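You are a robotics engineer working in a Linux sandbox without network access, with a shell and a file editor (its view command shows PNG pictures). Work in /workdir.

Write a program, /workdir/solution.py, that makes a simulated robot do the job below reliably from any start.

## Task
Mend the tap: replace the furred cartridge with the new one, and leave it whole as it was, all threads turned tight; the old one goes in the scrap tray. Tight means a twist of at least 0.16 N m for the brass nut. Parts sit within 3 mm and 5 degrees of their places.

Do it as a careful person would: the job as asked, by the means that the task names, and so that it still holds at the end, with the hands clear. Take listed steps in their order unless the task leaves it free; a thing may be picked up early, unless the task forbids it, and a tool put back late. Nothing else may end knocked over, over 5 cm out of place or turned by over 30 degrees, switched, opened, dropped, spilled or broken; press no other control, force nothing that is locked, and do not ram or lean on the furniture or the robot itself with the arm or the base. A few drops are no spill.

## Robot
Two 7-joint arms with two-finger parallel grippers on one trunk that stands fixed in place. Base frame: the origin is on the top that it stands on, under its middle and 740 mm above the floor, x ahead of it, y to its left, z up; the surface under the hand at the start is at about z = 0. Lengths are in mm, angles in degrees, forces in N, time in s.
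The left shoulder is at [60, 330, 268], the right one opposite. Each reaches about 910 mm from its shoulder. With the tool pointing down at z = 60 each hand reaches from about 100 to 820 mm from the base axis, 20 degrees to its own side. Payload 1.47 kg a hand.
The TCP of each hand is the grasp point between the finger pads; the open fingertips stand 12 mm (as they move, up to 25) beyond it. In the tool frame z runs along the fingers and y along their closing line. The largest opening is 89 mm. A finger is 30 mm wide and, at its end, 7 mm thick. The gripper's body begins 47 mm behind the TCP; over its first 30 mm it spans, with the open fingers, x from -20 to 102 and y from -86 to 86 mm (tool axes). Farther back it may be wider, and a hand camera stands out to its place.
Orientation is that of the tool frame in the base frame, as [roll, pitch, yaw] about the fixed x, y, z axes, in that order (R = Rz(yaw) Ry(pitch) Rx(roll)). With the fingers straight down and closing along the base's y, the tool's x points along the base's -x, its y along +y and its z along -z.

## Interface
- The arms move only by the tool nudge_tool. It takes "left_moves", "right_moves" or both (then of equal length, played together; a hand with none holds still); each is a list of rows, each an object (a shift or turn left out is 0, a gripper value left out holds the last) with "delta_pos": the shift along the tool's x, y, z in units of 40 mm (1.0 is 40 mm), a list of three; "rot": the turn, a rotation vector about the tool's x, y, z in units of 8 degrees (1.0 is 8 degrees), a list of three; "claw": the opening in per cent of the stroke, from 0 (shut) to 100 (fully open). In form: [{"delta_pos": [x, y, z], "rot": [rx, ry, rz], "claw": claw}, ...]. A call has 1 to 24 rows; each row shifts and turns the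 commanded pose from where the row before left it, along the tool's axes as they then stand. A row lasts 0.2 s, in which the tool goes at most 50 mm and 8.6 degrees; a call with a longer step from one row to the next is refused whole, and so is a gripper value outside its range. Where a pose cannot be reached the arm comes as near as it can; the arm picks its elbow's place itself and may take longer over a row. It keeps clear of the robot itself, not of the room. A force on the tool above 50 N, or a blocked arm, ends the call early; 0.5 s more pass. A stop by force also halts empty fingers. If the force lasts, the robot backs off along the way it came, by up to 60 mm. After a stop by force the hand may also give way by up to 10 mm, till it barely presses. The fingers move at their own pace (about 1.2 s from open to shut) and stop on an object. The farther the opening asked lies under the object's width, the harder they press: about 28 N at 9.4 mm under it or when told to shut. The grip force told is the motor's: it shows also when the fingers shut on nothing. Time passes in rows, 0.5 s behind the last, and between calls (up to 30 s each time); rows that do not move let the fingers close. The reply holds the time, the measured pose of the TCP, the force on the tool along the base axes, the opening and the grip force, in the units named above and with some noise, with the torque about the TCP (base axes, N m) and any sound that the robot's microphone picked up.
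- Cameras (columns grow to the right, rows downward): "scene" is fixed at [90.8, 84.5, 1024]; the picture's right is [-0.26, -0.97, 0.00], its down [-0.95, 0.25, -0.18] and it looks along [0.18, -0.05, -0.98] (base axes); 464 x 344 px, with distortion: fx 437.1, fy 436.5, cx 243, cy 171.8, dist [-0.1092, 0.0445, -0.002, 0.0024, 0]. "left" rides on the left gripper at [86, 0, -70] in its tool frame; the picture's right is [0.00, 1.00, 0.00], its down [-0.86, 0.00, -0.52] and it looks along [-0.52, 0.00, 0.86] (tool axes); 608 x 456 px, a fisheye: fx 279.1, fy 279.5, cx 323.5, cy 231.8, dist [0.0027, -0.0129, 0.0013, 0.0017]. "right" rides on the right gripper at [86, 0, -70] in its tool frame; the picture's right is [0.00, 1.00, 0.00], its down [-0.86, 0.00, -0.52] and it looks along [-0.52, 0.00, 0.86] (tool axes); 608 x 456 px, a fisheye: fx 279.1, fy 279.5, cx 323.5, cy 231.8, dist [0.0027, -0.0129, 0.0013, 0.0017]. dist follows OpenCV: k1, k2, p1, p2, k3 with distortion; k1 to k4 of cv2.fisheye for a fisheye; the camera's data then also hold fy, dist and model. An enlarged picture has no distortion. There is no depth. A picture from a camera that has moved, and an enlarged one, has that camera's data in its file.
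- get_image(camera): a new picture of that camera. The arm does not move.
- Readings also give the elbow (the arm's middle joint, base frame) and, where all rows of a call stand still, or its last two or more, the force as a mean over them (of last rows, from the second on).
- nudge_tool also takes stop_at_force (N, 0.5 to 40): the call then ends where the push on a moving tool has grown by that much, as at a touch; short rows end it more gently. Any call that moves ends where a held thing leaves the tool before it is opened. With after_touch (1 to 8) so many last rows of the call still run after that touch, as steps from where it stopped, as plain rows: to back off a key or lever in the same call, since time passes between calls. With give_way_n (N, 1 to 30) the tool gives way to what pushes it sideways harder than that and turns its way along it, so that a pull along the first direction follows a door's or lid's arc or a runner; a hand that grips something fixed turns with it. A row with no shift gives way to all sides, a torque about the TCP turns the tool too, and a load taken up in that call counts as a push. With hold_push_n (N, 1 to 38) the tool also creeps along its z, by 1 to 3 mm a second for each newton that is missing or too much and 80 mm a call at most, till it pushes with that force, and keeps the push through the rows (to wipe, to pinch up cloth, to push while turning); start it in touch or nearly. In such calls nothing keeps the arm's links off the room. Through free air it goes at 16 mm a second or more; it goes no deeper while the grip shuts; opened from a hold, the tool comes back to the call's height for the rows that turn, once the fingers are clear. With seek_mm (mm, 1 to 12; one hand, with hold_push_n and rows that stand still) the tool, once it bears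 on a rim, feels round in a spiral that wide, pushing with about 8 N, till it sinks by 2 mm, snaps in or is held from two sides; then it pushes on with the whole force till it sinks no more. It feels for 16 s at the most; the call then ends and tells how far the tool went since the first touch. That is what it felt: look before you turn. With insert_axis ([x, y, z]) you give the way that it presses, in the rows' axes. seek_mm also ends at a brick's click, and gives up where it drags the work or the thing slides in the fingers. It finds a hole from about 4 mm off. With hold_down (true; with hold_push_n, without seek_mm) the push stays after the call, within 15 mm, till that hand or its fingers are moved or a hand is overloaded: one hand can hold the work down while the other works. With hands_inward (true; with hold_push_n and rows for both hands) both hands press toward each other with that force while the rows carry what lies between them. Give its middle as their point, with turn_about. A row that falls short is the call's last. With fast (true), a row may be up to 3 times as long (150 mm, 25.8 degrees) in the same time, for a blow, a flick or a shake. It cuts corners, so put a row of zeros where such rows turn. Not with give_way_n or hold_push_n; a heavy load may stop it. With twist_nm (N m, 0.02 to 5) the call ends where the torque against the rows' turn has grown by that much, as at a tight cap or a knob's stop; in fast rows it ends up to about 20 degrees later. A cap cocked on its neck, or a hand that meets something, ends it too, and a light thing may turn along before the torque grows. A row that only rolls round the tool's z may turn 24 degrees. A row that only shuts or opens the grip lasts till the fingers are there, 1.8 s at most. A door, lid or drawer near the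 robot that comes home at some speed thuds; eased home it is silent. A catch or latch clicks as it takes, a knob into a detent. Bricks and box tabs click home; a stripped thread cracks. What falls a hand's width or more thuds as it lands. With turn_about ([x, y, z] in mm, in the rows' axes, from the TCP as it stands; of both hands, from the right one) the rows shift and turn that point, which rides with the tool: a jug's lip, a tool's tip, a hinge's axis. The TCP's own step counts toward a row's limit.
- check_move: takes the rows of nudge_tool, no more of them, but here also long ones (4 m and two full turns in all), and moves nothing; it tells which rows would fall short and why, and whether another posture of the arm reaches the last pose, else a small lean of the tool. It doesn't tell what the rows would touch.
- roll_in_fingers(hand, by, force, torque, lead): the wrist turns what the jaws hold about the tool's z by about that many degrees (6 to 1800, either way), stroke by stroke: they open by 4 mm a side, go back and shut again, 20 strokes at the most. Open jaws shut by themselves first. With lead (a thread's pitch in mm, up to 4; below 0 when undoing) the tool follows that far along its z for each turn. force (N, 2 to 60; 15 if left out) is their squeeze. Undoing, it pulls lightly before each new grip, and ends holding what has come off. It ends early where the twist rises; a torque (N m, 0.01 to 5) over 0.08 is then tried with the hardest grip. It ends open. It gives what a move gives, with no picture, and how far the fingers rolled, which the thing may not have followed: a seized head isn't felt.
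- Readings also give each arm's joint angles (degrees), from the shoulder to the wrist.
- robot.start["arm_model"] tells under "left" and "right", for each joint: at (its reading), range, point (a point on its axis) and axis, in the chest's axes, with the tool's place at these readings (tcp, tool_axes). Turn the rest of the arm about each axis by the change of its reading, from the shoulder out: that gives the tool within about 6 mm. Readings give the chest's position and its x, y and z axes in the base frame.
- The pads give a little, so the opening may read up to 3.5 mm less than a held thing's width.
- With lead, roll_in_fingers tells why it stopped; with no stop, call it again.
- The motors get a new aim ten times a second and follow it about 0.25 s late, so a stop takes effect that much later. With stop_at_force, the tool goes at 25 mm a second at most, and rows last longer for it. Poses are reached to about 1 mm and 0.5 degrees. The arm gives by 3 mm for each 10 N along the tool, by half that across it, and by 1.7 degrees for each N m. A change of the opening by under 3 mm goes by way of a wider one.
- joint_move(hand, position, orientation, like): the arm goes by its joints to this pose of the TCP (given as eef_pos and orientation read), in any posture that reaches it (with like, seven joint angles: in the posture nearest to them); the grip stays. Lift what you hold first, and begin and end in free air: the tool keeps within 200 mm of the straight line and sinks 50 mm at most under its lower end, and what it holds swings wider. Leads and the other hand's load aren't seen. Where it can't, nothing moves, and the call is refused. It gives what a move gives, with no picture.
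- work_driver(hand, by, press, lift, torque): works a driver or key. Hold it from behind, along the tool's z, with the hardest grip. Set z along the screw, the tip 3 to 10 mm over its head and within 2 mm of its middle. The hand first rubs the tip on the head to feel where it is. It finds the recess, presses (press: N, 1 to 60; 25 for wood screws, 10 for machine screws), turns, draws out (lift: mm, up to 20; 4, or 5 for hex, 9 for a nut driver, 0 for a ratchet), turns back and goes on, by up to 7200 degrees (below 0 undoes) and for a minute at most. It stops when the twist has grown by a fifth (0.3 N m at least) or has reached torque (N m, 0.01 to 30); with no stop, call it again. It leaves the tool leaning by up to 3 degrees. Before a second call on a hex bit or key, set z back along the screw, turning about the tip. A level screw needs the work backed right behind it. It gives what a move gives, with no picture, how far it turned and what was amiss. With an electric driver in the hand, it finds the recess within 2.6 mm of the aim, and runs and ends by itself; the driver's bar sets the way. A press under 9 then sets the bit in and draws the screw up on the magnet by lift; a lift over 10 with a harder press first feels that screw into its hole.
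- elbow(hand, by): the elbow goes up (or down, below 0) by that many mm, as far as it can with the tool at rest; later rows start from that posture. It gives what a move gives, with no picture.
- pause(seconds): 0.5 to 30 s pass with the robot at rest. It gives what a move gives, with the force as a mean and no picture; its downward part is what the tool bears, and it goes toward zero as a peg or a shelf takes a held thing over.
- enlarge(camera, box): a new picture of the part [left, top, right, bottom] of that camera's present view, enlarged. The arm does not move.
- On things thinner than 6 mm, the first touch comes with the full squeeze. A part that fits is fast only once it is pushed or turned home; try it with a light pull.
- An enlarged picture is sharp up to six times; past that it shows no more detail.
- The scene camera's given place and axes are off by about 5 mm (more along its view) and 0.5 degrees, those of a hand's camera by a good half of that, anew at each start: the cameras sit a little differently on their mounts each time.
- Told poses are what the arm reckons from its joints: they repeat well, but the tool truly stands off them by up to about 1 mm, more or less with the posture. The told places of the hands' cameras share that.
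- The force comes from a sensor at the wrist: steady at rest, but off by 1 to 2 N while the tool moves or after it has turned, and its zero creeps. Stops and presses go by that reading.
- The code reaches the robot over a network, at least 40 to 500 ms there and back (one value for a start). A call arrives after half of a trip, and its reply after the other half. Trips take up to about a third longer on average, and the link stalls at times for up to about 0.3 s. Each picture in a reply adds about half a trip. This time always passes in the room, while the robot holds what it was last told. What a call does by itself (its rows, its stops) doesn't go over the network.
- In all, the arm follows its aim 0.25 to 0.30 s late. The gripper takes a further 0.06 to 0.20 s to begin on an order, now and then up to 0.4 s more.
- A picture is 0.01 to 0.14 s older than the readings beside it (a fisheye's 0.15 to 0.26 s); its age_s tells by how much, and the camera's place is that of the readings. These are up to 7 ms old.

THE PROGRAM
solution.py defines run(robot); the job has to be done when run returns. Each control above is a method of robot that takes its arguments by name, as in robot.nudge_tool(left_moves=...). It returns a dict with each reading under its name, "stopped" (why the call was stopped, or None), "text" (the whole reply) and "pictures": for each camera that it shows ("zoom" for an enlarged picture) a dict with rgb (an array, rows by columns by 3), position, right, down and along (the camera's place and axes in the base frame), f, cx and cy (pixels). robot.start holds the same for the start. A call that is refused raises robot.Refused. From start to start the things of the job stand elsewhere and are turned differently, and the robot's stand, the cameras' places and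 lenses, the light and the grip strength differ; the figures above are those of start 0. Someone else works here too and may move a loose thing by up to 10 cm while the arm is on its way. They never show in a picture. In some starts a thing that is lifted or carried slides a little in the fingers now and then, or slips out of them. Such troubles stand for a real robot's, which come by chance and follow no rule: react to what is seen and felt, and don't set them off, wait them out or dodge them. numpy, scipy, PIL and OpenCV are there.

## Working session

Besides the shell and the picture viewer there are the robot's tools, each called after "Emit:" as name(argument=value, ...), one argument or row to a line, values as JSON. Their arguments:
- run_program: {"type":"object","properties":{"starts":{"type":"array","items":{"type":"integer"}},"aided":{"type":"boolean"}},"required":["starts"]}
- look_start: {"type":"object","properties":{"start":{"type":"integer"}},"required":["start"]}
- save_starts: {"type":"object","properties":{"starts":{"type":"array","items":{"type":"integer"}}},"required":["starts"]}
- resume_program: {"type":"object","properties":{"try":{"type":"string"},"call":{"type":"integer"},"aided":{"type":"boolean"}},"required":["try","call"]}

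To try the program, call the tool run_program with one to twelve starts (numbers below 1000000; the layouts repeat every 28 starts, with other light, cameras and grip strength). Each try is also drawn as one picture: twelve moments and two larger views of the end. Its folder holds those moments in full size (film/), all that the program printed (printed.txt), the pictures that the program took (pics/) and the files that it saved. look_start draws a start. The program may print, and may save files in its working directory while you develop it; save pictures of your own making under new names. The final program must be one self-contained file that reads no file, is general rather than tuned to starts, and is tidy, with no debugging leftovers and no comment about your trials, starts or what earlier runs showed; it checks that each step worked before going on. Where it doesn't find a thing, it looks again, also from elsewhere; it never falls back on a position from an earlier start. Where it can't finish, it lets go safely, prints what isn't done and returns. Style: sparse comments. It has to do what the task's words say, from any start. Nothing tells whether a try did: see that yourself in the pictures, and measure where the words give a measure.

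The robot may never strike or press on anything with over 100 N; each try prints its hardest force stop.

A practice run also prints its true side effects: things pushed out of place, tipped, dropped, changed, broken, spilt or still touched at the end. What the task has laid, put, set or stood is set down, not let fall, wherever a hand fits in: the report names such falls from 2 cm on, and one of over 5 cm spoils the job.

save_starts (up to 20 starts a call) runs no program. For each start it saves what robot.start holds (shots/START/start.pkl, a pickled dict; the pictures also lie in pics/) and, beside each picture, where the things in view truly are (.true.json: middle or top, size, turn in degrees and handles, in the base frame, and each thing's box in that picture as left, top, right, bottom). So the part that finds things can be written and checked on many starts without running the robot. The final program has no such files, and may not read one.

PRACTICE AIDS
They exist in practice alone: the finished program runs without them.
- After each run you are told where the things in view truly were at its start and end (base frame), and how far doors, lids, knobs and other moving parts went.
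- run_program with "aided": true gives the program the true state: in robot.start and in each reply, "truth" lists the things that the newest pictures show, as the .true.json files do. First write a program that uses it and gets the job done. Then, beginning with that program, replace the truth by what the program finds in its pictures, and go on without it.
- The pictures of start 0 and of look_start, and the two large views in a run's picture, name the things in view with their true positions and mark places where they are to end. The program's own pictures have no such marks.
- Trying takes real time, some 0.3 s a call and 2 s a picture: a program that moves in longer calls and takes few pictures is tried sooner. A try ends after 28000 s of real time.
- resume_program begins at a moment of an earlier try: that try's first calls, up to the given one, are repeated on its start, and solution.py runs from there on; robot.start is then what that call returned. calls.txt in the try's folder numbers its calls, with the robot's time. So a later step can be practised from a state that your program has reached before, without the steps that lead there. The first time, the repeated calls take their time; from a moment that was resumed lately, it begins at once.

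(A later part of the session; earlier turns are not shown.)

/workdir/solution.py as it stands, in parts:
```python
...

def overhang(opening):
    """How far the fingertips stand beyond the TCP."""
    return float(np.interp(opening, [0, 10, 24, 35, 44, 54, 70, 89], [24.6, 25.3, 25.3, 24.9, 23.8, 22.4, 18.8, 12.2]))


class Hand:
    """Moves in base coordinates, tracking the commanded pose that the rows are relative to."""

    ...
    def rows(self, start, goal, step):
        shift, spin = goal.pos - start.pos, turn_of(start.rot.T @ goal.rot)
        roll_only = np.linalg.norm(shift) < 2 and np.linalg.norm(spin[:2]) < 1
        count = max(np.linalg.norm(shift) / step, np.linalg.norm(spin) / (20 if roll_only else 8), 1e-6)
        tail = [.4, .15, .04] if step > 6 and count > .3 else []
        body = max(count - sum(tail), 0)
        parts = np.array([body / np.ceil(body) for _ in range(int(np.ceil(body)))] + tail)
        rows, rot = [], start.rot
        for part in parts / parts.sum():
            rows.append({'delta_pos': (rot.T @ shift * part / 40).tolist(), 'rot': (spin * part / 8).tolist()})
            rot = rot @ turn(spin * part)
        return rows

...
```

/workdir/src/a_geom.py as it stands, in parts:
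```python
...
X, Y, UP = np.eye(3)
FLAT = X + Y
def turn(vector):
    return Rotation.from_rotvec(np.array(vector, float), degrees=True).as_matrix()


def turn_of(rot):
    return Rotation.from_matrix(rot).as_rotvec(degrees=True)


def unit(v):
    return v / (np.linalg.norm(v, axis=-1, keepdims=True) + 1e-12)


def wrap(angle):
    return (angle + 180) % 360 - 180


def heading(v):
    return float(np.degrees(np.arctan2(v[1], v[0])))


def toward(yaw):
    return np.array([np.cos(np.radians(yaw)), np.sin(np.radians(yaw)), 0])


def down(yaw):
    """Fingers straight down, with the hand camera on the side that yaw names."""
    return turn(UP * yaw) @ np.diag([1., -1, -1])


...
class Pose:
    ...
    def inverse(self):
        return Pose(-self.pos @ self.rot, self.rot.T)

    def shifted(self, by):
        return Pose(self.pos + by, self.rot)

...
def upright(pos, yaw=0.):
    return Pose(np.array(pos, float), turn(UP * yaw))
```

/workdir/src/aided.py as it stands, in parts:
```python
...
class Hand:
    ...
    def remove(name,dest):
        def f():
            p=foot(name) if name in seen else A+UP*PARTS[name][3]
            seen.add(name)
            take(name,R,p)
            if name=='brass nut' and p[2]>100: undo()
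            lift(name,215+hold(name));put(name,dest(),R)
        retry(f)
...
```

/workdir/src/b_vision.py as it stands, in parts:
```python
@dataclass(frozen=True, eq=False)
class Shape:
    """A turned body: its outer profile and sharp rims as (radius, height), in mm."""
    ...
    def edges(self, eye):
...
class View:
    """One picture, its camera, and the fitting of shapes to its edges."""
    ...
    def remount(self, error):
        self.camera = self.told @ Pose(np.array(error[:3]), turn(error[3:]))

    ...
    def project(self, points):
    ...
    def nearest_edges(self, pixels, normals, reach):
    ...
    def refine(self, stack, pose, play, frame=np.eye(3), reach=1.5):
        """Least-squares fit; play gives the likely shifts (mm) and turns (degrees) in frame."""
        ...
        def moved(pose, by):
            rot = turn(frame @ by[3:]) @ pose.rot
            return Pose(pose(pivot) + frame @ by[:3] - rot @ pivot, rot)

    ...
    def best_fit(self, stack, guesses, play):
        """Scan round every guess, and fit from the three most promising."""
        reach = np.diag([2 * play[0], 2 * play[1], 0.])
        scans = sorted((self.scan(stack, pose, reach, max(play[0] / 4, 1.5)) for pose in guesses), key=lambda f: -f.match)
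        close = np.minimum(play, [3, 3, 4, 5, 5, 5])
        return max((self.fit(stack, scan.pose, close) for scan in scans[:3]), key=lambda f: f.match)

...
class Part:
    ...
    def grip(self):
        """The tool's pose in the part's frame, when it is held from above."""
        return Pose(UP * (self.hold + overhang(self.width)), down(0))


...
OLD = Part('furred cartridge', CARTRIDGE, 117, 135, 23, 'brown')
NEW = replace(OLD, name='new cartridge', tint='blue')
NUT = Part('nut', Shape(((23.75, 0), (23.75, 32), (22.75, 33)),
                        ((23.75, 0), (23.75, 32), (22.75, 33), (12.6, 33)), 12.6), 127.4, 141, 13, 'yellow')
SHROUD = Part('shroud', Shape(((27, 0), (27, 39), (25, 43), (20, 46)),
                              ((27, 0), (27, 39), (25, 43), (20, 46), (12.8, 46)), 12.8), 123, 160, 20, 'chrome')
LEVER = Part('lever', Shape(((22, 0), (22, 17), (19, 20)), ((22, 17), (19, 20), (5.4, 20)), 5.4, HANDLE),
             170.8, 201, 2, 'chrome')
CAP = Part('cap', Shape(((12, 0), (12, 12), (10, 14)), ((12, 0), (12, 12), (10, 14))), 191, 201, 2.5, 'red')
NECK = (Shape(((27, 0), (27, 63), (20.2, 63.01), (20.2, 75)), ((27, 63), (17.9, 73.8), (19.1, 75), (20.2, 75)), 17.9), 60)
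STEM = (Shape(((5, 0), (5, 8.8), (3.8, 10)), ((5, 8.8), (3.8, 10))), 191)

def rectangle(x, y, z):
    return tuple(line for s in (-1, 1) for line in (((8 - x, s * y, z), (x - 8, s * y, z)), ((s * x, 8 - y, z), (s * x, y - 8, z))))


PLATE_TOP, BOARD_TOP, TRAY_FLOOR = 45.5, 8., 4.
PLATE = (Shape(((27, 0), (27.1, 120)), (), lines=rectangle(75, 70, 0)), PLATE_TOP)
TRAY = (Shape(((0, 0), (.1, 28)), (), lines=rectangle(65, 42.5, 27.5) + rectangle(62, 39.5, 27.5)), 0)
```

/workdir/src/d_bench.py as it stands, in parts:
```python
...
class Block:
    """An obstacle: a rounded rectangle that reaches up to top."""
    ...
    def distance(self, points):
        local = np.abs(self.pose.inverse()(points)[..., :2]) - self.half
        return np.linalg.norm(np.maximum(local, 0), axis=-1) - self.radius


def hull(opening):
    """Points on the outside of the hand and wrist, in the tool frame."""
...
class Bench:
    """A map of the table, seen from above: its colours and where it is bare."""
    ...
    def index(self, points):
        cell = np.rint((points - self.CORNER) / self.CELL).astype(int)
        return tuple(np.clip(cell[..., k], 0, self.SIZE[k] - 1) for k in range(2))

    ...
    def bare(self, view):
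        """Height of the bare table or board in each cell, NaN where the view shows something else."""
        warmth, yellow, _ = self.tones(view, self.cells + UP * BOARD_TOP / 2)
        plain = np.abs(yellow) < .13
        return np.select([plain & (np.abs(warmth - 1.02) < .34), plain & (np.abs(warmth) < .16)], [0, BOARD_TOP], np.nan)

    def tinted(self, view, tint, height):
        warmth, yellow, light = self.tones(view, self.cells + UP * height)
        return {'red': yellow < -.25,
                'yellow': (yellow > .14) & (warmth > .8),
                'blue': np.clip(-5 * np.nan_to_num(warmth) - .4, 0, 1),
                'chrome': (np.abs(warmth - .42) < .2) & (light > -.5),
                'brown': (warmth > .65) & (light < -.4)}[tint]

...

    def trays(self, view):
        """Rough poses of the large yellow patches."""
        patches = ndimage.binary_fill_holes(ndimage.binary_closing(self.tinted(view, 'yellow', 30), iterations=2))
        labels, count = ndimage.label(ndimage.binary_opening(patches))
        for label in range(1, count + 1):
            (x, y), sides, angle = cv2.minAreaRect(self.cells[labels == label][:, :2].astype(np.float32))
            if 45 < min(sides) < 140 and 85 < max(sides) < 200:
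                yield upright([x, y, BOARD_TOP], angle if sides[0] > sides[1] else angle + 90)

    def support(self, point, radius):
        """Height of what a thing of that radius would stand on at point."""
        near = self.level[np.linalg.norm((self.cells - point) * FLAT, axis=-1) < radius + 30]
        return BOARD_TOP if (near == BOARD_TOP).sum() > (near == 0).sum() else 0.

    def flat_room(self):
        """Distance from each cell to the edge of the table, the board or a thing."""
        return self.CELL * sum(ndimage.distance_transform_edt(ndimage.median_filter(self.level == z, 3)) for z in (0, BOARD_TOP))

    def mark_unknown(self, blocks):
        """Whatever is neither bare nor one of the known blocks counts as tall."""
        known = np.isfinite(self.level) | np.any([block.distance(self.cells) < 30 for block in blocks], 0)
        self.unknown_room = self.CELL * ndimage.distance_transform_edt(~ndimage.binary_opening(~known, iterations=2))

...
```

```bash
cd /workdir; python3 - <<'E'
s=open('src/b_vision.py').read()
a=s.index('def rectangle');
s=s[:a].rstrip()+'''
PLATE_TOP, BOARD_TOP, TRAY_FLOOR = 45.5, 8., 4.
PLATE = (Shape(((27, 0), (27.1, 120)), (), lines=tuple(
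    line for s in (-1, 1) for line in (((-67, 70 * s, 0), (67, 70 * s, 0)), ((75 * s, -62, 0), (75 * s, 62, 0))))), PLATE_TOP)


'''
open('src/b_vision.py','w').write(s)
s=open('src/d_bench.py').read()
a=s.index('    def trays(');b=s.index('    def support')
s=s[:a]+'''    def tray(self, view):
        """Pose of the yellow patch that has the tray's size, long side along x."""
        patches = ndimage.binary_fill_holes(ndimage.binary_closing(self.tinted(view, 'yellow', 30), iterations=2))
        labels, count = ndimage.label(ndimage.binary_opening(patches, iterations=2))
        for label in range(1, count + 1):
            (x, y), sides, angle = cv2.minAreaRect(self.cells[labels == label][:, :2].astype(np.float32))
            if np.abs(np.sort(sides) - [84, 128]).max() < 18:
                return upright([x, y, self.support([x, y, 0], 50)], angle if sides[0] > sides[1] else angle + 90)
        return None

'''+s[b:]
open('src/d_bench.py','w').write(s)
s=open('src/a_geom.py').read()
s=s.rstrip()+'''


def lying(pos, yaw):
    """A turned part on its side, with its top toward yaw."""
    return Pose(np.array(pos, float), turn(UP * yaw) @ turn(Y * 90))


'''
open('src/a_geom.py','w').write(s)
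E
cat > src/c_hand.py <<'E'
class Failed(Exception):
    """A step cannot be finished."""


class Retry(Exception):
    """The part is not where it should be; it has to be found and taken again."""


class Hand:
    """Moves in base coordinates, tracking the commanded pose to which the rows are relative."""

    def __init__(self, robot, side):
        self.robot, self.side = robot, side
        self.loaded = False
        self.mount_error = np.zeros(6)
        self.read(robot.start)
        self.aim, self.trust = self.pose, 1
        self.lens = View(robot.start['pictures'][side], self.mount_error)
        self.mount = self.pose.inverse() @ self.lens.told

    def read(self, reply):
        def value(key):
            return np.array(reply[f'{self.side}_{key}'], float)

        self.pose = Pose(value('eef_pos'), Rotation.from_euler('xyz', value('orientation'), degrees=True).as_matrix())
        self.force, self.moment = value('contact_force'), value('moment')
        self.width, self.wrist = float(value('width')), value('joint angles')[6]
        self.text = reply['text']

    def resync(self):
        self.aim, self.trust = self.pose, 0

    def play(self, rows, **options):
        """Returns whether the rows were stopped early."""
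        for i in range(0, len(rows), 24):
            reply = self.robot.nudge_tool(**{f'{self.side}_moves': rows[i:i + 24]}, **options)
            self.read(reply)
            if reply['stopped']:
                self.resync()
                break
        if self.loaded and (self.width < 4 or 'left the' in str(reply['stopped'])):
            self.loaded = False
            raise Retry('it slipped out of the fingers')
        return bool(reply['stopped'])

    def spin(self, start, goal):
        """The turn from start to goal, the way round that suits the wrist's range."""
        spin = turn_of(start.rot.T @ goal.rot)
        if abs(spin[2]) > 60 and abs(self.wrist + spin[2]) > 180:
            spin *= 1 - 360 / np.linalg.norm(spin)
        return spin

    def move(self, goal, step=40, opening=None, settle=0, free=True, **options):
        """A straight, eased move; free says that it ends touching nothing."""
        shift, spin = goal.pos - self.aim.pos, self.spin(self.aim, goal)
        count = max(np.linalg.norm(shift) / step, np.linalg.norm(spin) / 8, 1e-6)
        tail = [.4, .15, .04] if step > 6 and count > .3 else []
        body = max(count - sum(tail), 0)
        parts = np.array([body / np.ceil(body) for _ in range(int(np.ceil(body)))] + tail)
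        rows, rot = [], self.aim.rot
        for part in parts / parts.sum():
            rows.append({'delta_pos': (rot.T @ shift * part / 40).tolist(), 'rot': (spin * part / 8).tolist()})
            rot = rot @ turn(spin * part)
        if opening is not None:
            rows[0]['claw'] = min(100, opening / .89)
        self.aim = goal
        stopped = self.play(rows + [{'delta_pos': [0, 0, 0]}] * settle, **options)
        if free and not stopped:
            self.trust = min(self.trust + 1, 4)
            self.aim = Pose(goal.pos + (self.pose.pos - goal.pos) / self.trust,
                            goal.rot @ turn(turn_of(goal.rot.T @ self.pose.rot) / self.trust))
        return stopped

    def rise(self, height, **options):
        return self.move(self.aim.shifted(UP * height), **options)

    def roll(self, angle, rise=0., step=22, **options):
        """Turn about the tool's axis; above 0 is clockwise from above."""
        count = max(1, int(np.ceil(abs(angle) / step)))
        self.aim = self.aim @ Pose(-UP * rise, turn(UP * angle))
        return self.play([{'rot': [0, 0, angle / count / 8], 'delta_pos': [0, 0, -rise / count / 40]}] * count, **options)

    def reaches(self, poses):
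        rows = [{'delta_pos': (a.rot.T @ (b.pos - a.pos) / 40).tolist(), 'rot': (turn_of(a.rot.T @ b.rot) / 8).tolist()}
                for a, b in zip([self.aim, *poses], poses)]
        rows[0]['rot'] = (self.spin(self.aim, poses[0]) / 8).tolist()
        return 'fall short' not in self.robot.check_move(**{f'{self.side}_moves': rows})['text']

    def open(self, opening):
        self.loaded = False
        self.play([{'claw': min(100, opening / .89)}])

    def shut(self, width):
        self.play([{'claw': 0}])
        if not width - 4 < self.width < width + 2.5:
            raise Retry('the fingers did not close on it')
        self.loaded = True

    def picture(self):
        return View(self.robot.get_image(camera=self.side)['pictures'][self.side], self.mount_error)

    def zoom(self, point, radius):
        local = (self.pose @ self.mount).inverse()(point)
        size = np.array(self.lens.rgb.shape[1::-1])
        half = np.clip(self.lens.focal[0] * np.arctan(radius / np.linalg.norm(local)), 40, 190)
        middle = np.clip(self.lens.project(self.lens.told(local)), half, size - half)
        box = [int(v) for v in (*(middle - half), *(middle + half))]
        return View(self.robot.enlarge(camera=self.side, box=box)['pictures']['zoom'], self.mount_error)


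E
python3 - <<'E'
s=open('/workdir/src/b_vision.py').read()
s=s.replace('''@dataclass(frozen=True, eq=False)
class Part:''','''def overhang(opening):
    """How far the fingertips stand beyond the TCP."""
    return float(np.interp(opening, [0, 10, 24, 35, 44, 54, 70, 89], [24.6, 25.3, 25.3, 24.9, 23.8, 22.4, 18.8, 12.2]))


@dataclass(frozen=True, eq=False)
class Part:''')
open('/workdir/src/b_vision.py','w').write(s)
E
cat > src/e_job.py <<'E'
GOOD = .45  # share of a shape's edges that a picture has to show
CLEAR = 220.  # the hand and its load travel above this height
YAWS = range(-90, 166, 15)
LOOKOUTS = ((330, 60), (330, -220), (260, -80), (400, -80), (330, 230), (400, -380))


class Job:
    def __init__(self, robot):
        self.hand, self.spare = Hand(robot, 'right'), Hand(robot, 'left')
        self.on_tap = [OLD, NUT, SHROUD, LEVER, CAP]
        self.where = {}
        self.strays = []
        self.bench = self.tap = self.tray = None
        self.part = self.held = None

    # Getting about

    def blocks(self, but=None):
        blocks = [Block(self.tap, (75, 70), 2, PLATE_TOP), Block(self.tap, (0, 0), 28, 205),
                  Block(self.tap @ upright(90 * X), (70, 0), 15, 140), Block(self.tap @ upright(45 * X), (45, 0), 10, 192),
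                  Block(self.tray, (62, 40), 4, 38), Block(upright(10 * X), (15, 0), 45, 400), *self.strays]
        blocks += [Block(upright([60, y, 0]), (0, 0), 68, 400) for y in (-330, 330)]
        if but is not OLD:
            blocks.append(Block(self.tray, (0, 0), 20, 100))
        for part, pose in self.where.items():
            if part is but:
                continue
            middle, radius, half = pose(part.middle), part.shape.radius, part.shape.height / 2
            if 45 < pose.lean < 135:
                blocks.append(Block(upright(middle, heading(pose.rot[:, 2])), (half, radius), 0, middle[2] + radius))
            else:
                blocks.append(Block(upright(middle), (0, 0), radius, middle[2] + half))
            if part is LEVER:
                blocks.append(Block(upright(pose(45 * X), pose.yaw), (40, 0), 10, middle[2] + half))
        return blocks

    def above(self, tool):
        hang = 25 if self.held is None else max(25, *self.held([0 * UP, 2 * self.part.middle])[:, 2] + 5)
        return Pose(tool.pos * FLAT + UP * max(CLEAR + hang, tool.pos[2]), tool.rot)

    def go(self, tool, opening=None):
        """Up, across and down to the pose."""
        hand = self.hand
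        legs = [tool]
        if np.linalg.norm((tool.pos - hand.aim.pos) * FLAT) > 30 or np.linalg.norm(hand.spin(hand.aim, tool)) > 25:
            legs = [self.above(hand.aim), self.above(tool), tool]
        for leg in legs:
            last = leg is tool
            if last or np.linalg.norm(leg.pos - hand.aim.pos) > 5 and np.linalg.norm(leg.pos - tool.pos) > 5:
                hand.move(leg, opening=opening if last else None, settle=2 * last)
                if np.linalg.norm(hand.pose.pos - leg.pos) > 12:
                    raise Retry('the arm fell short')

    def easiest(self, tools, part, opening, like):
        """The reachable tool pose with the most room round the hand."""
        room = self.bench.room(np.array([tool(hull(opening)) for tool in tools]), self.blocks(but=part))
        cost = np.array([abs(wrap(tool.yaw - like)) / 20 for tool in tools]) - np.minimum(room, 25)
        for i in np.argsort(cost):
            if self.hand.reaches([self.above(tools[i]), tools[i]]):
                return tools[i]
        raise Failed(f'the {part.name} is out of reach')

    def free_places(self, points, radius, part, near):
        """Bare, flat places sorted by cost, for points (per yaw) that need room round them."""
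        bench = self.bench
        flat = bench.flat_room()[::3, ::3]
        places = (bench.cells + UP * bench.level[..., None])[::3, ::3][flat > radius + 12]
        reach = np.linalg.norm(places[:, :2] - [60, -330], axis=1)
        places = places[(reach > 235) & (reach < 620) & (places[:, 0] > 140) & (places[:, 0] < 500)]
        blocks, options = self.blocks(but=part), []
        for yaw, cloud in points.items():
            room = bench.room(places[:, None] + cloud, blocks)
            cost = np.linalg.norm(places - near, axis=1) + .6 * abs(wrap(yaw - self.tap.yaw)) - 12 * np.minimum(room, 32)
            options += [(c, place, yaw) for c, place, r in zip(cost, places, room) if r > 8]
        return [(place, yaw) for _, place, yaw in sorted(options, key=lambda option: option[0])]

    # Looking

    def lookouts(self, first=()):
        for x, y in (*first, *LOOKOUTS):
            tool = Pose(np.array([np.clip(x, 240, 420), np.clip(y, -400, 250), 400.]), down(165) @ turn(20 * Y))
            if self.hand.aim.pos[2] < CLEAR + 20:
                self.hand.move(self.above(self.hand.aim))
            self.hand.move(tool, opening=89, settle=1)
            yield self.hand.picture()

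    def tap_stack(self):
        return [(part.shape, part.seat) for part in self.on_tap if part in (NUT, SHROUD, LEVER, CAP)][-3:]

    def survey(self):
        self.spare.move(Pose(np.array([260., 560, 400]), down(180)))
        views = []
        for view in self.lookouts():
            views.append(view)
            if len(views) < 2:
                continue
            self.bench = Bench(views)
            self.tray = self.bench.tray(view) or self.tray or self.bench.tray(views[0])
            if self.tray:
                break
        else:
            raise Failed('the scrap tray was not found')
        self.find_tap(views[0])
        self.calibrate()
        self.bench.mark_unknown(self.blocks())
        self.search(NEW, [view.camera.pos[:2] for view in views[:0]])
        self.bench.mark_unknown(self.blocks())

    def find_tap(self, first):
        """By its red cap."""
        stack = [(replace(shape, lines=()), z) for shape, z in self.tap_stack()]
        spots = [spot for spot in self.bench.spots(first, 'red', 203) if spot[0] > 140]
        for view in self.lookouts([spot[:2] + [55, 0] for spot in spots[:1]]):
            for spot in [spot for spot in self.bench.spots(view, 'red', 203) if spot[0] > 140][:3]:
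                close = self.hand.zoom(spot + UP * 170, 120)
                fit = close.fit(stack, upright(spot), (7, 7, 3, 0, 0, 0))
                if fit.match > .35:
                    turns = [upright(fit.pose.pos, yaw) for yaw in range(0, 360, 4)]
                    pose = close.best_fit([PLATE, *self.tap_stack()], turns, (1, 1, 1, 0, 0, 2)).pose
                    self.tap = upright(pose.pos * FLAT, pose.yaw)
                    return
        raise Failed('the tap was not found')

    def calibrate(self):
        """Find how the camera sits on its mount, by viewing the tap from several sides and heights."""
        stack = [(replace(shape, lines=()), z) for shape, z in self.tap_stack()]
        sights = []
        for yaw, height in ((160, 400), (160, 265), (40, 265), (-80, 265), (40, 400), (self.tap.yaw, 265)):
            self.hand.move(Pose(self.tap.pos + UP * height, down(yaw)), settle=2)
            view = self.hand.zoom(self.tap(UP * 185), 48)
            fit = view.fit(stack, self.tap, (5, 5, 4, 0, 0, 0))
            if fit.match > .4:
                sights.append((view, view.camera.inverse()(fit.pose(UP * 195))))
        if len(sights) < 4:
            raise Failed('the tap cannot be seen well enough')

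        def misfit(values):
            out = [values[:3] / 3, values[3:6] / .3, [(values[8] - 195) / .7]]
            for view, seen in sights:
                view.remount(values[:6])
                miss = view.camera.inverse()(values[6:]) - seen
                along = miss @ unit(seen)
                out += [(miss - along * unit(seen)) / .15, [along / .8]]
            return np.concatenate(out)

        values = least_squares(misfit, np.r_[np.zeros(6), self.tap(UP * 195)], loss='soft_l1').x
        self.hand.mount_error = values[:6]
        self.tap = upright(values[6:] * FLAT, self.tap.yaw)
        self.where = {part: self.tap.shifted(UP * part.seat) for part in self.on_tap}

    def sight_tap(self):
        """Update the tap's pose from where the hand is, or else from above."""
        stack = [NECK] + [(part.shape, part.seat) for part in self.on_tap]
        top = self.on_tap[-1].seat + self.on_tap[-1].shape.height if self.on_tap else 135
        for attempt in range(3):
            view = self.hand.zoom(self.tap(UP * (top - 15)), 55)
            fit = view.fit(stack, self.tap, (2.5, 2.5, .4, 0, 0, 0))
            if fit.match > .4:
                plate = view.refine([PLATE], fit.pose, (1, 1, 2, 0, 0, 2), reach=3)
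                self.tap = upright(fit.pose.pos, plate.pose.yaw if plate.match > .15 else self.tap.yaw)
                return view
            back = self.tap.inverse() @ self.hand.aim
            self.hand.move(self.hand.aim.shifted(UP * 90 + attempt * 40 * X), settle=2)
            turns = [upright(self.tap.pos, self.tap.yaw + yaw) for yaw in range(-40, 41, 5)]
            self.tap = self.hand.zoom(self.tap(UP * 100), 190).best_fit([PLATE, *stack], turns, (55, 55, 0, 0, 0, 3)).pose
            self.go(self.tap @ back)
        raise Failed('the tap is no longer seen')

    def guesses(self, part, spot):
        """Ways in which the part may rest at that spot."""
        on_plate = np.abs(self.tap.inverse()(spot)[:2]).max() < 72
        floor = spot * FLAT + UP * (PLATE_TOP if on_plate else 5)
        yaws = range(0, 360, 8)
        if part is LEVER:
            return [[upright(floor - 10 * toward(yaw), yaw) for yaw in yaws]]
        side = floor + UP * part.shape.radius
        return [[upright(floor)], [lying(side - min(part.middle[2], 25) * toward(yaw), yaw) for yaw in yaws]]

    def search(self, part, first):
        """Look for the part all over the bench, by its colour first and then by its edges."""
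        bench = self.bench
        others = [block for block in self.blocks(but=part) if block.top != PLATE_TOP and block.top != 38]
        allowed = np.all([block.distance(bench.cells) > 0 for block in others], 0) & (bench.unknown_room > 0)
        height = min(part.shape.height, 25) + 4
        for view in self.lookouts(first):
            for spot in bench.spots(view, part.tint, height, allowed)[:4]:
                close = self.hand.zoom(spot + UP * height, 75)
                fit = max((close.best_fit(part.stack, poses, (14, 14, 5, 3, 3, 5)) for poses in self.guesses(part, spot)),
                          key=lambda f: f.match)
                if fit.match > GOOD:
                    self.where[part] = fit.pose
                    return
        raise Failed(f'the {part.name} was not found')

    def look_at(self, part, pose):
        """The part's pose if it is near the given one, else None."""
        view = self.hand.zoom(pose(part.middle), max(part.width, part.shape.height * .8) / 2 + (30 if part is LEVER else 20))
        fit = view.fit(part.stack, pose, (5, 5, 3, 1.5, 1.5, 4))
        return fit.pose if fit.match > GOOD else None

    def look_in_hand(self):
        """Measure how the part sits in the fingers."""
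        part, hand = self.part, self.hand
        view = hand.zoom((hand.pose @ self.held)(part.middle), max(part.width, part.shape.height) / 2 + 18)
        tool = view.told @ hand.mount.inverse()
        fits = []
        for pitch in (0, 8, -8, 16, -16, 25, -25, 35, -35):
            swing = Pose(12 * UP, turn(pitch * Y)) @ upright(-12 * UP)
            fits.append(view.fit(part.stack, tool @ swing @ self.held, (5, .8, 6, .5, 4, 2), tool.rot))
            if fits[-1].match > .6:
                break
        fit = max(fits, key=lambda f: f.match)
        if fit.match > .4:
            self.held = tool.inverse() @ fit.pose
        return fit.match > .4

    # Taking and setting down

    def grips(self, part, pose):
        if pose.lean < 45:
            yaws = (pose.yaw, pose.yaw + 180) if part is LEVER else (self.tap.yaw, *YAWS)
            return [upright(pose.pos, yaw) @ part.grip for yaw in yaws]
        yaw = heading(pose.rot[:, 2])
        middle = pose(UP * min(part.middle[2], 22))
        tcp = middle + UP * (overhang(part.width) - min(part.shape.radius - 2.5, 14))
        return [Pose(tcp, down(yaw)), Pose(tcp, down(yaw + 180))]

    def hover(self, part):
        """Bring the open hand over the part; returns the pose from which to grip it."""
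        opening = part.width + 24
        for _ in range(4):
            pose = self.where[part]
            grips = self.grips(part, pose)
            tool = grips[0] if pose.pos[2] > 100 else self.easiest(grips, part, opening, self.tap.yaw)
            top = max(pose(2 * part.middle)[2], 85)
            self.go(Pose(tool.pos * FLAT + UP * (top + 48), tool.rot), opening)
            seen = self.look_at(part, pose)
            if seen:
                self.where[part] = seen
                return min(self.grips(part, seen), key=lambda grip: abs(wrap(grip.yaw - tool.yaw)))
            self.search(part, [pose.pos[:2] + [55, 0]])
        raise Failed(f'the {part.name} cannot be made out')

    def grasp(self, part, tool):
        hand, pose = self.hand, self.where[part]
        top = pose(2 * part.middle)[2] if pose.lean < 45 else pose.pos[2] + part.shape.radius
        hand.move(Pose(tool.pos * FLAT + UP * hand.aim.pos[2], tool.rot), step=20)
        hand.move(Pose(tool.pos * FLAT + UP * (top + 34), tool.rot), step=25)
        if hand.move(tool, step=5, settle=1, stop_at_force=8):
            raise Retry('the fingers met something')
        hand.shut(part.width)
        self.part, self.held = part, hand.pose.inverse() @ pose

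    def take(self, part):
        tool = self.hover(part)
        if self.where[part].lean > 45:
            self.stand_up(part, tool)
            tool = self.hover(part)
            if self.where[part].lean > 45:
                raise Retry('it does not stand')
        self.grasp(part, tool)
        on_tap = self.where[part].pos[2] > 100
        if on_tap and part is NUT:
            self.unscrew()
        if part in self.on_tap:
            self.on_tap.remove(part)
        if on_tap:
            foot = (self.hand.aim @ self.held).pos[2]
            if self.hand.rise(max(part.entry + 4 - foot, 5), step=2 if part is CAP else 4, free=False, stop_at_force=20):
                self.hand.open(part.width + 16)
                raise Retry('it sticks')
        self.hand.move(self.above(self.hand.aim), step=25)

    def release(self):
        hand = self.hand
        self.where[self.part] = hand.pose @ self.held
        hand.open(hand.width + 16)
        self.part = self.held = None

    def set_down(self, place):
        """Lower the held part to that pose until it rests, and let go."""
        hand = self.hand
        hand.move((place @ self.held.inverse()).shifted(UP * 60), settle=2)
        seen = self.look_in_hand()
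        tool = place @ self.held.inverse()
        hand.move(tool.shifted(UP * (14 if seen else 50)), step=20)
        if not hand.move(tool.shifted(-UP * 14), step=1.6, stop_at_force=3, free=False):
            raise Retry('it found no rest')
        self.release()

    def is_bare(self, place, radius):
        """Look whether the place is still free; what lies there becomes an obstacle."""
        near = np.linalg.norm((self.bench.cells - place) * FLAT, axis=-1) < radius
        taken = ndimage.binary_opening(np.isnan(self.bench.bare(self.hand.picture())), iterations=2) & near
        if taken.any():
            self.strays.append(Block(upright(self.bench.cells[taken].mean(0)), (0, 0), 45, 95))
        return not taken.any()

    def park(self, part):
        outline = [1.3 * part.shape.radius * toward(a) for a in range(0, 360, 45)] + [x * X for x in (50, 85) if part is LEVER]
        cloud = np.vstack([self.held.inverse()(hull(part.width + 24)), outline])
        points = {yaw: upright(0 * X, yaw)(cloud) for yaw in (self.tap.yaw, *YAWS[::2])}
        for _ in range(4):
            for spot, yaw in self.free_places(points, part.shape.radius, part, self.tap.pos - 100 * Y)[:200:8]:
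                tool = upright(spot, yaw) @ self.held.inverse()
                if self.hand.reaches([self.above(tool), tool]):
                    break
            else:
                break
            self.go(self.above(tool @ upright(75 * Y * (part is LEVER))))
            if self.is_bare(spot, part.shape.radius + 12):
                self.go(self.above(tool))
                self.set_down(upright(spot, yaw))
                return
        raise Failed(f'there is no room for the {part.name}')

    def stand_up(self, part, tool):
        """Lay the part in the open, take it with a leaning hand, and set it on its foot."""
        hand, opening = self.hand, part.width + 24
        rest = lying(UP * part.shape.radius, 0)
        side = rest.inverse() @ Pose(np.array([33, 0, max(31, part.shape.radius + 11)]), down(0) @ turn(-20 * Y))
        self.grasp(part, tool)
        hand.move(self.above(hand.aim), step=25)
        along = heading(self.where[part].rot[:, 2])
        flat = Pose(rest.rot.T @ turn(-UP * along) @ (tool.pos - self.where[part].pos), rest.rot.T @ down(tool.yaw - along))
        self.held = flat.inverse()
        back = upright(-60 * UP)
        stations = [rest @ flat, rest @ side, side, side @ back]
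        cloud = np.vstack([station(hull(opening)) for station in stations] + [[(x, 0, 5) for x in (0, 40, 85)]])
        points = {yaw: upright(0 * X, yaw)(cloud) for yaw in (*range(75, 151, 15), -45, -75)}
        for spot, yaw in self.free_places(points, 50, part, self.tap.pos - 250 * Y)[:400:10]:
            lay, pick, stand, leave = (upright(spot, yaw) @ station for station in stations)
            if hand.reaches([self.above(lay), lay]) and hand.reaches(
                    [self.above(pick), pick, pick.shifted(UP * 110), stand.shifted(UP * 110), stand, leave]):
                break
        else:
            raise Failed(f'there is no room to stand the {part.name} up')
        self.go(self.above(lay))
        self.set_down(upright(spot, yaw) @ rest)
        self.go(pick.shifted(UP * 70), opening)
        seen = self.look_at(part, self.where[part])
        if not seen or np.linalg.norm(seen.pos - (upright(spot, yaw) @ rest).pos) > 30:
            raise Retry('it rolled away')
        place = upright(seen.pos * FLAT + UP * spot[2], heading(seen.rot[:, 2]))
        self.where[part] = place @ rest
        self.grasp(part, place @ rest @ side)
        hand.rise(110, step=25)
        hand.move((place @ side).shifted(UP * 110))
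        self.set_down(place)
        hand.open(opening)
        hand.move(hand.aim @ back, step=15)
        hand.rise(140)
        hand.move(self.above(Pose(hand.aim.pos, down(yaw))))

    def scrap(self, part):
        for _ in range(4):
            floor = self.tray.shifted(UP * TRAY_FLOOR)
            tools = [upright(floor.pos, floor.yaw + yaw) @ self.held.inverse() for yaw in (90, 270, 60, 120, 240, 300)]
            tool = self.easiest(tools, part, part.width + 16, self.tap.yaw)
            self.go(self.above(tool))
            if self.sight_tray() < 12:
                self.set_down(upright(self.tray.pos + UP * TRAY_FLOOR, (tool @ self.held).yaw))
                self.hand.rise(85, settle=2)
                self.where[part] = self.look_at(part, self.where[part]) or self.where[part]
                self.hand.move(self.above(self.hand.aim), settle=1)
                self.sight_tray()
                if not self.in_tray(part):
                    raise Retry('it is not in the tray')
                return
        raise Failed('the tray does not stay in place')

    def sight_tray(self):
        """Update the tray's pose; returns how far it has moved."""
        old, tray = self.tray, self.bench.tray(self.hand.picture())
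        if not tray:
            tray = next(filter(None, map(self.bench.tray, self.lookouts([old.pos[:2] + [55, 0]], keep=True))), None)
        if not tray:
            raise Failed('the scrap tray is no longer seen')
        self.tray = tray
        return np.linalg.norm(tray.pos - old.pos)

    def in_tray(self, part):
        x, y, _ = self.tray.inverse()(self.where[part](UP * 20))
        return abs(x) < 52 and abs(y) < 30

    # Work on the tap

    def regrip_nut(self, axis, height, wrist):
        """Open, turn the wrist back to that angle and grip the nut again, centred on its axis."""
        hand = self.hand
        hand.open(62)
        hand.move(upright(axis * FLAT + UP * height, hand.aim.yaw) @ NUT.grip, step=2)
        hand.roll(wrist - hand.wrist)
        hand.shut(NUT.width)

    def unscrew(self):
        hand, nut = self.hand, self.where[NUT].pos
        height = nut[2]
        for _ in range(11):
            if height > 130.7:
                start = hand.aim
                if not hand.rise(4, step=1, stop_at_force=4, free=False):
                    self.held = NUT.grip.inverse()
                    return
                hand.move(start, step=2, free=False)
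            self.regrip_nut(nut, height, 110)
            if hand.roll(-240, rise=1):
                raise Retry('the nut does not turn')
            height = min(height + 1, 132.5)
        raise Failed('the nut does not come off')

    def tighten(self):
        hand = self.hand
        height = (hand.pose @ self.held).pos[2]
        for stroke in range(9):
            self.regrip_nut(self.tap.pos, height, -130)
            if stroke == 0:
                hand.rise(-1.2, step=1, free=False)
            height = max(height - 1, NUT.seat)
            slack = hand.moment[2]
            if hand.roll(240, rise=-1, step=10, twist_nm=.07):
                for _ in range(14):
                    hand.roll(3, step=1.5)
                    if hand.moment[2] - max(slack, 0) > .25:
                        self.held = NUT.grip.inverse()
                        return
        raise Retry('the nut does not draw tight')

    def lower(self, part, tool):
        """Slide the held part onto the tap; returns whether it is home."""
        hand = self.hand
        slack = {NUT: 7.5, CAP: 3}.get(part, 1.3)
        hand.move(Pose(tool.pos * FLAT + UP * hand.aim.pos[2], tool.rot), step=10)
        if not hand.move(tool.shifted(UP * (part.entry - part.seat + 4)), step=5, settle=1, stop_at_force=5):
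            hand.move(tool.shifted(-UP * 4), step=1 if part is CAP else 2, stop_at_force=5, free=False)
        if hand.pose.pos[2] - tool.pos[2] > slack:
            hand.play([{'delta_pos': [0, 0, 0]}] * 2, hold_push_n=8, seek_mm=3)
            hand.resync()
        return hand.pose.pos[2] - tool.pos[2] < slack

    def mount(self, part):
        hand = self.hand
        for _ in range(3):
            yaw = self.tap.yaw if part is LEVER else self.tap.yaw + (down(0).T @ self.held.rot)[1, 0] * 0
            aside = [-25, 35 * (part is LEVER), 0]
            self.go(self.above(upright(self.tap(aside), yaw) @ self.held.inverse()))
            if not self.look_in_hand() or (upright(0 * X) @ part.grip @ self.held).lean > 10:
                self.park(part)
                raise Retry('it sits askew in the fingers')
            view = self.sight_tap()
            axis = self.tap
            if part in (LEVER, CAP):
                axis = view.refine([STEM], axis, (.5, .5, 0, 0, 0, 0), reach=.8).pose
            if self.lower(part, axis.shifted(UP * part.seat) @ self.held.inverse()):
                break
            hand.rise(CLEAR - (hand.aim @ self.held).pos[2], step=5)
        else:
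            self.park(part)
            raise Retry('it does not go on')
        snapped = False
        if part is NUT:
            self.tighten()
        if part is CAP:
            snapped = 'snap' in hand.text
            hand.rise(-8, step=.5, free=False)
            snapped |= 'snap' in hand.text
        self.release()
        hand.move(Pose(hand.aim.pos * FLAT + UP * 252, hand.aim.rot), step=20, settle=2)
        seat = self.tap.shifted(UP * part.seat)
        seen = self.look_at(part, seat)
        if not seen:
            raise Retry('it is not seen on the tap')
        self.where[part] = seen
        miss = seen.pos - seat.pos
        if miss[2] > (1.5 if part is not CAP or snapped else .6) or np.linalg.norm(miss[:2]) > 2 or seen.lean > 4:
            raise Retry('it is not home')
        if part is LEVER and abs(wrap(seen.yaw - seat.yaw)) > 2.5:
            raise Retry('it does not point along the spout')
        self.on_tap.append(part)

    def let_go(self):
        """Set down whatever is still held, and lift the open hand clear."""
        hand = self.hand
        if hand.loaded:
            hand.move(self.above(hand.aim), step=10)
            self.park(self.part)
        elif self.part:
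            self.where[self.part] = hand.pose @ self.held
        self.part = self.held = None
        hand.open(min(max(hand.width + 16, 60), 89))
        hand.move(self.above(hand.aim), step=20)

    def transfer(self, part, deliver):
        for _ in range(5):
            try:
                self.take(part)
                deliver(part)
                return
            except Retry as trouble:
                print(f'{part.name}: {trouble}; trying again')
                self.let_go()
        raise Failed(f'the {part.name} cannot be handled')

    def steps(self):
        yield 'look over the bench', self.survey
        for part in (CAP, LEVER, SHROUD, NUT):
            yield f'take off the {part.name}', lambda part=part: self.transfer(part, self.park)
        yield 'put the furred cartridge in the tray', lambda: self.transfer(OLD, self.scrap)
        for part in (NEW, NUT, SHROUD, LEVER, CAP):
            yield f'fit the {part.name}', lambda part=part: self.transfer(part, self.mount)


def run(robot):
    job = Job(robot)
    steps = list(job.steps())
    try:
        while steps:
            steps[0][1]()
            steps.pop(0)
    except (Failed, Retry, robot.Refused) as trouble:
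        print(f'Stopped: {trouble}. Not done: ' + ', '.join(name for name, _ in steps))
        job.let_go()
    job.hand.rise(70)
E
python3 - <<'E'
s=open('/workdir/src/e_job.py').read()
s=s.replace("def lookouts(self, first=()):","def lookouts(self, first=()):").replace("self.lookouts([old.pos[:2] + [55, 0]], keep=True)","self.lookouts([old.pos[:2] + [55, 0]])")
s=s.replace("self.hand.move(tool, opening=89, settle=1)","self.hand.move(tool, opening=None if self.part else 89, settle=1)")
s=s.replace("self.search(NEW, [view.camera.pos[:2] for view in views[:0]])","self.search(NEW, [(330, -100)])")
s=s.replace("""            yaw = self.tap.yaw if part is LEVER else self.tap.yaw + (down(0).T @ self.held.rot)[1, 0] * 0
""","").replace("self.go(self.above(upright(self.tap(aside), yaw) @ self.held.inverse()))","self.go(self.above(self.tap @ upright(aside) @ self.held.inverse()))")
s=s.replace("""        hand.shut(part.width)
        self.part, self.held = part, hand.pose.inverse() @ pose
""","""        hand.shut(part.width)
        if pose.lean < 45 and part is not LEVER:
            pose = upright(pose.pos, tool.yaw)
        self.part, self.held = part, hand.pose.inverse() @ pose
""")
open('/workdir/src/e_job.py','w').write(s)
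E
cat > src/z_dev.py <<'E'


# ---- development logging ----
import os, time, traceback
np.set_printoptions(precision=2, suppress=True, linewidth=200)
DEV = dict(truth={}, clock=0, n=0, depth=0, last={})
NAMES = {'cap': 'lever cap', 'lever': 'tap lever', 'shroud': 'chrome shroud', 'nut': 'brass nut'}
def _true(part):
    t = DEV['truth'].get(NAMES.get(part.name, part.name))
    return 'true %s yaw %s tilt %s @%.0f' % (t['centre'], t['yaw'], t['tilt'], t['at']) if t else ''
class Spy:
    def __init__(s, r): s.r, s.start, s.Refused = r, r.start, r.Refused
    def __getattr__(s, name):
        def call(**k):
            r = getattr(s.r, name)(**k); DEV['n'] += 1; DEV['clock'] = r.get('clock', DEV['clock'])
            for t in r.get('truth') or []:
                if 'centre' in t:
                    o = DEV['truth'].get(t['name'])
                    if o and np.linalg.norm(np.subtract(o['centre'], t['centre'])) > 6 and t['centre'][2] < 100 and o['centre'][2] < 100: print('      !! moved', t['name'], o['centre'], t['centre'], t['tilt'])
                    DEV['truth'][t['name']] = dict(t, at=DEV['clock'])
            if name == 'check_move' and 'short' in r['text']: print('      check:', r['text'][:140])
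            return r
        return call
def _wrap(cls, name, after=None, before=None):
    f = getattr(cls, name)
    def g(self, *a, **k):
        if before: before(self, *a, **k)
        r = f(self, *a, **k)
        if after: after(self, r, *a, **k)
        return r
    setattr(cls, name, g)
_read = Hand.read
def _rd(s, r):
    _read(s, r)
    if not hasattr(s, 'aim'): return
    extra = [l[:230] for l in r['text'].split('\n') if not l.startswith(('left_', 'right_', 'chest', 'clock', 'right joints', 'left joints'))]
    print('%3d %6.1f %s' % (DEV['n'], r['clock'], s.side[0]), s.pose.pos, 'e', s.pose.pos - s.aim.pos, 'yaw %.1f lean %.1f' % (s.pose.yaw, 180 - s.pose.lean), 'F', s.force, 'M', s.moment, 'w', s.width, 'J7 %d' % s.wrist, ' | '.join(extra).replace('the force on the tool changed by as much as was asked; the commanded pose now lies on', 'FORCE')[:260])
Hand.read = _rd
def _fit(v, r, stack, *a, **k):
    if DEV['depth']: return
    print('      fit n=%d pos %s lean %.1f yaw %.1f match %.2f' % (DEV['n'], r.pose.pos, r.pose.lean, r.pose.yaw, r.match))
    key = DEV['n']; im, best = DEV['last'].get(key, (None, -1))
    if r.match <= best: return
    DEV['last'] = {key: (None, r.match)}
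    im = v.rgb[..., ::-1].copy(); _, px, n = v.outline(stack, r.pose); g, w = v.nearest_edges(px, n, 2)
    for p, gg, ww in zip(px, g, w): cv2.circle(im, tuple(int(c) for c in np.rint(p * 8)), 12, (0, 255, 0) if ww > .5 and abs(gg) < 1.2 else (255, 0, 255), -1, cv2.LINE_AA, 3)
    cv2.putText(im, '%d %s %.2f' % (key, DEV.get('step', ''), r.match), (3, 24), 0, .8, (0, 255, 255), 2)
    cv2.imwrite('fit_%03d.jpg' % key, im)
_wrap(View, 'fit', _fit)
def _in(*a, **k): DEV['depth'] += 1
def _out(v, r, stack, *a, **k): DEV['depth'] -= 1; _fit(v, r, stack)
_wrap(View, 'best_fit', _out, _in)
for _n in 'survey calibrate take park scrap mount stand_up search unscrew tighten let_go'.split():
    def _b(s, *a, _n=_n, **k):
        DEV['step'] = _n + ' ' + (a[0].name if a and isinstance(a[0], Part) else ''); print('##', DEV['step'], 'cpu %.0f' % time.process_time())
    _wrap(Job, _n, before=_b)
_wrap(Job, 'calibrate', lambda s, r: print('   CAL', s.hand.mount_error, s.tap.pos, s.tap.yaw, _true(CAP)))
_wrap(Job, 'look_at', lambda s, r, part, pose: print('   SEEN', part.name, r and r(part.middle), _true(part)))
_wrap(Job, 'look_in_hand', lambda s, r: print('   HELD', s.part.name, r, s.held.pos, turn_of(s.held.rot @ down(0)), _true(s.part)))
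_wrap(Job, 'sight_tap', lambda s, r: print('   TAP', s.tap.pos, '%.1f' % s.tap.yaw))
_wrap(Job, 'sight_tray', lambda s, r: print('   TRAY', s.tray.pos, '%.1f' % s.tray.yaw, r))
_wrap(Job, 'is_bare', lambda s, r, *a: print('   BARE', r, a))
_wrap(Job, 'lower', lambda s, r, part, tool: print('   LOWER', part.name, r, s.hand.pose.pos - tool.pos))
_run = run
def run(robot):
    try: _run(Spy(robot))
    except Exception: traceback.print_exc(file=__import__('sys').stdout)
    print('\n' * 3 + 'END', DEV['n'], DEV['clock'])
E
cat > build.sh <<'E'
cd /workdir; cat src/a_geom.py src/b_vision.py src/c_hand.py src/d_bench.py src/e_job.py > final.py
cp final.py solution.py
for f in "$@"; do cat src/$f >> solution.py; done
python3 -m pyflakes solution.py 2>/dev/null | head; python3 -c "import solution" && wc -l solution.py
E
sh build.sh z_dev.py
```

```text
1144 solution.py
```

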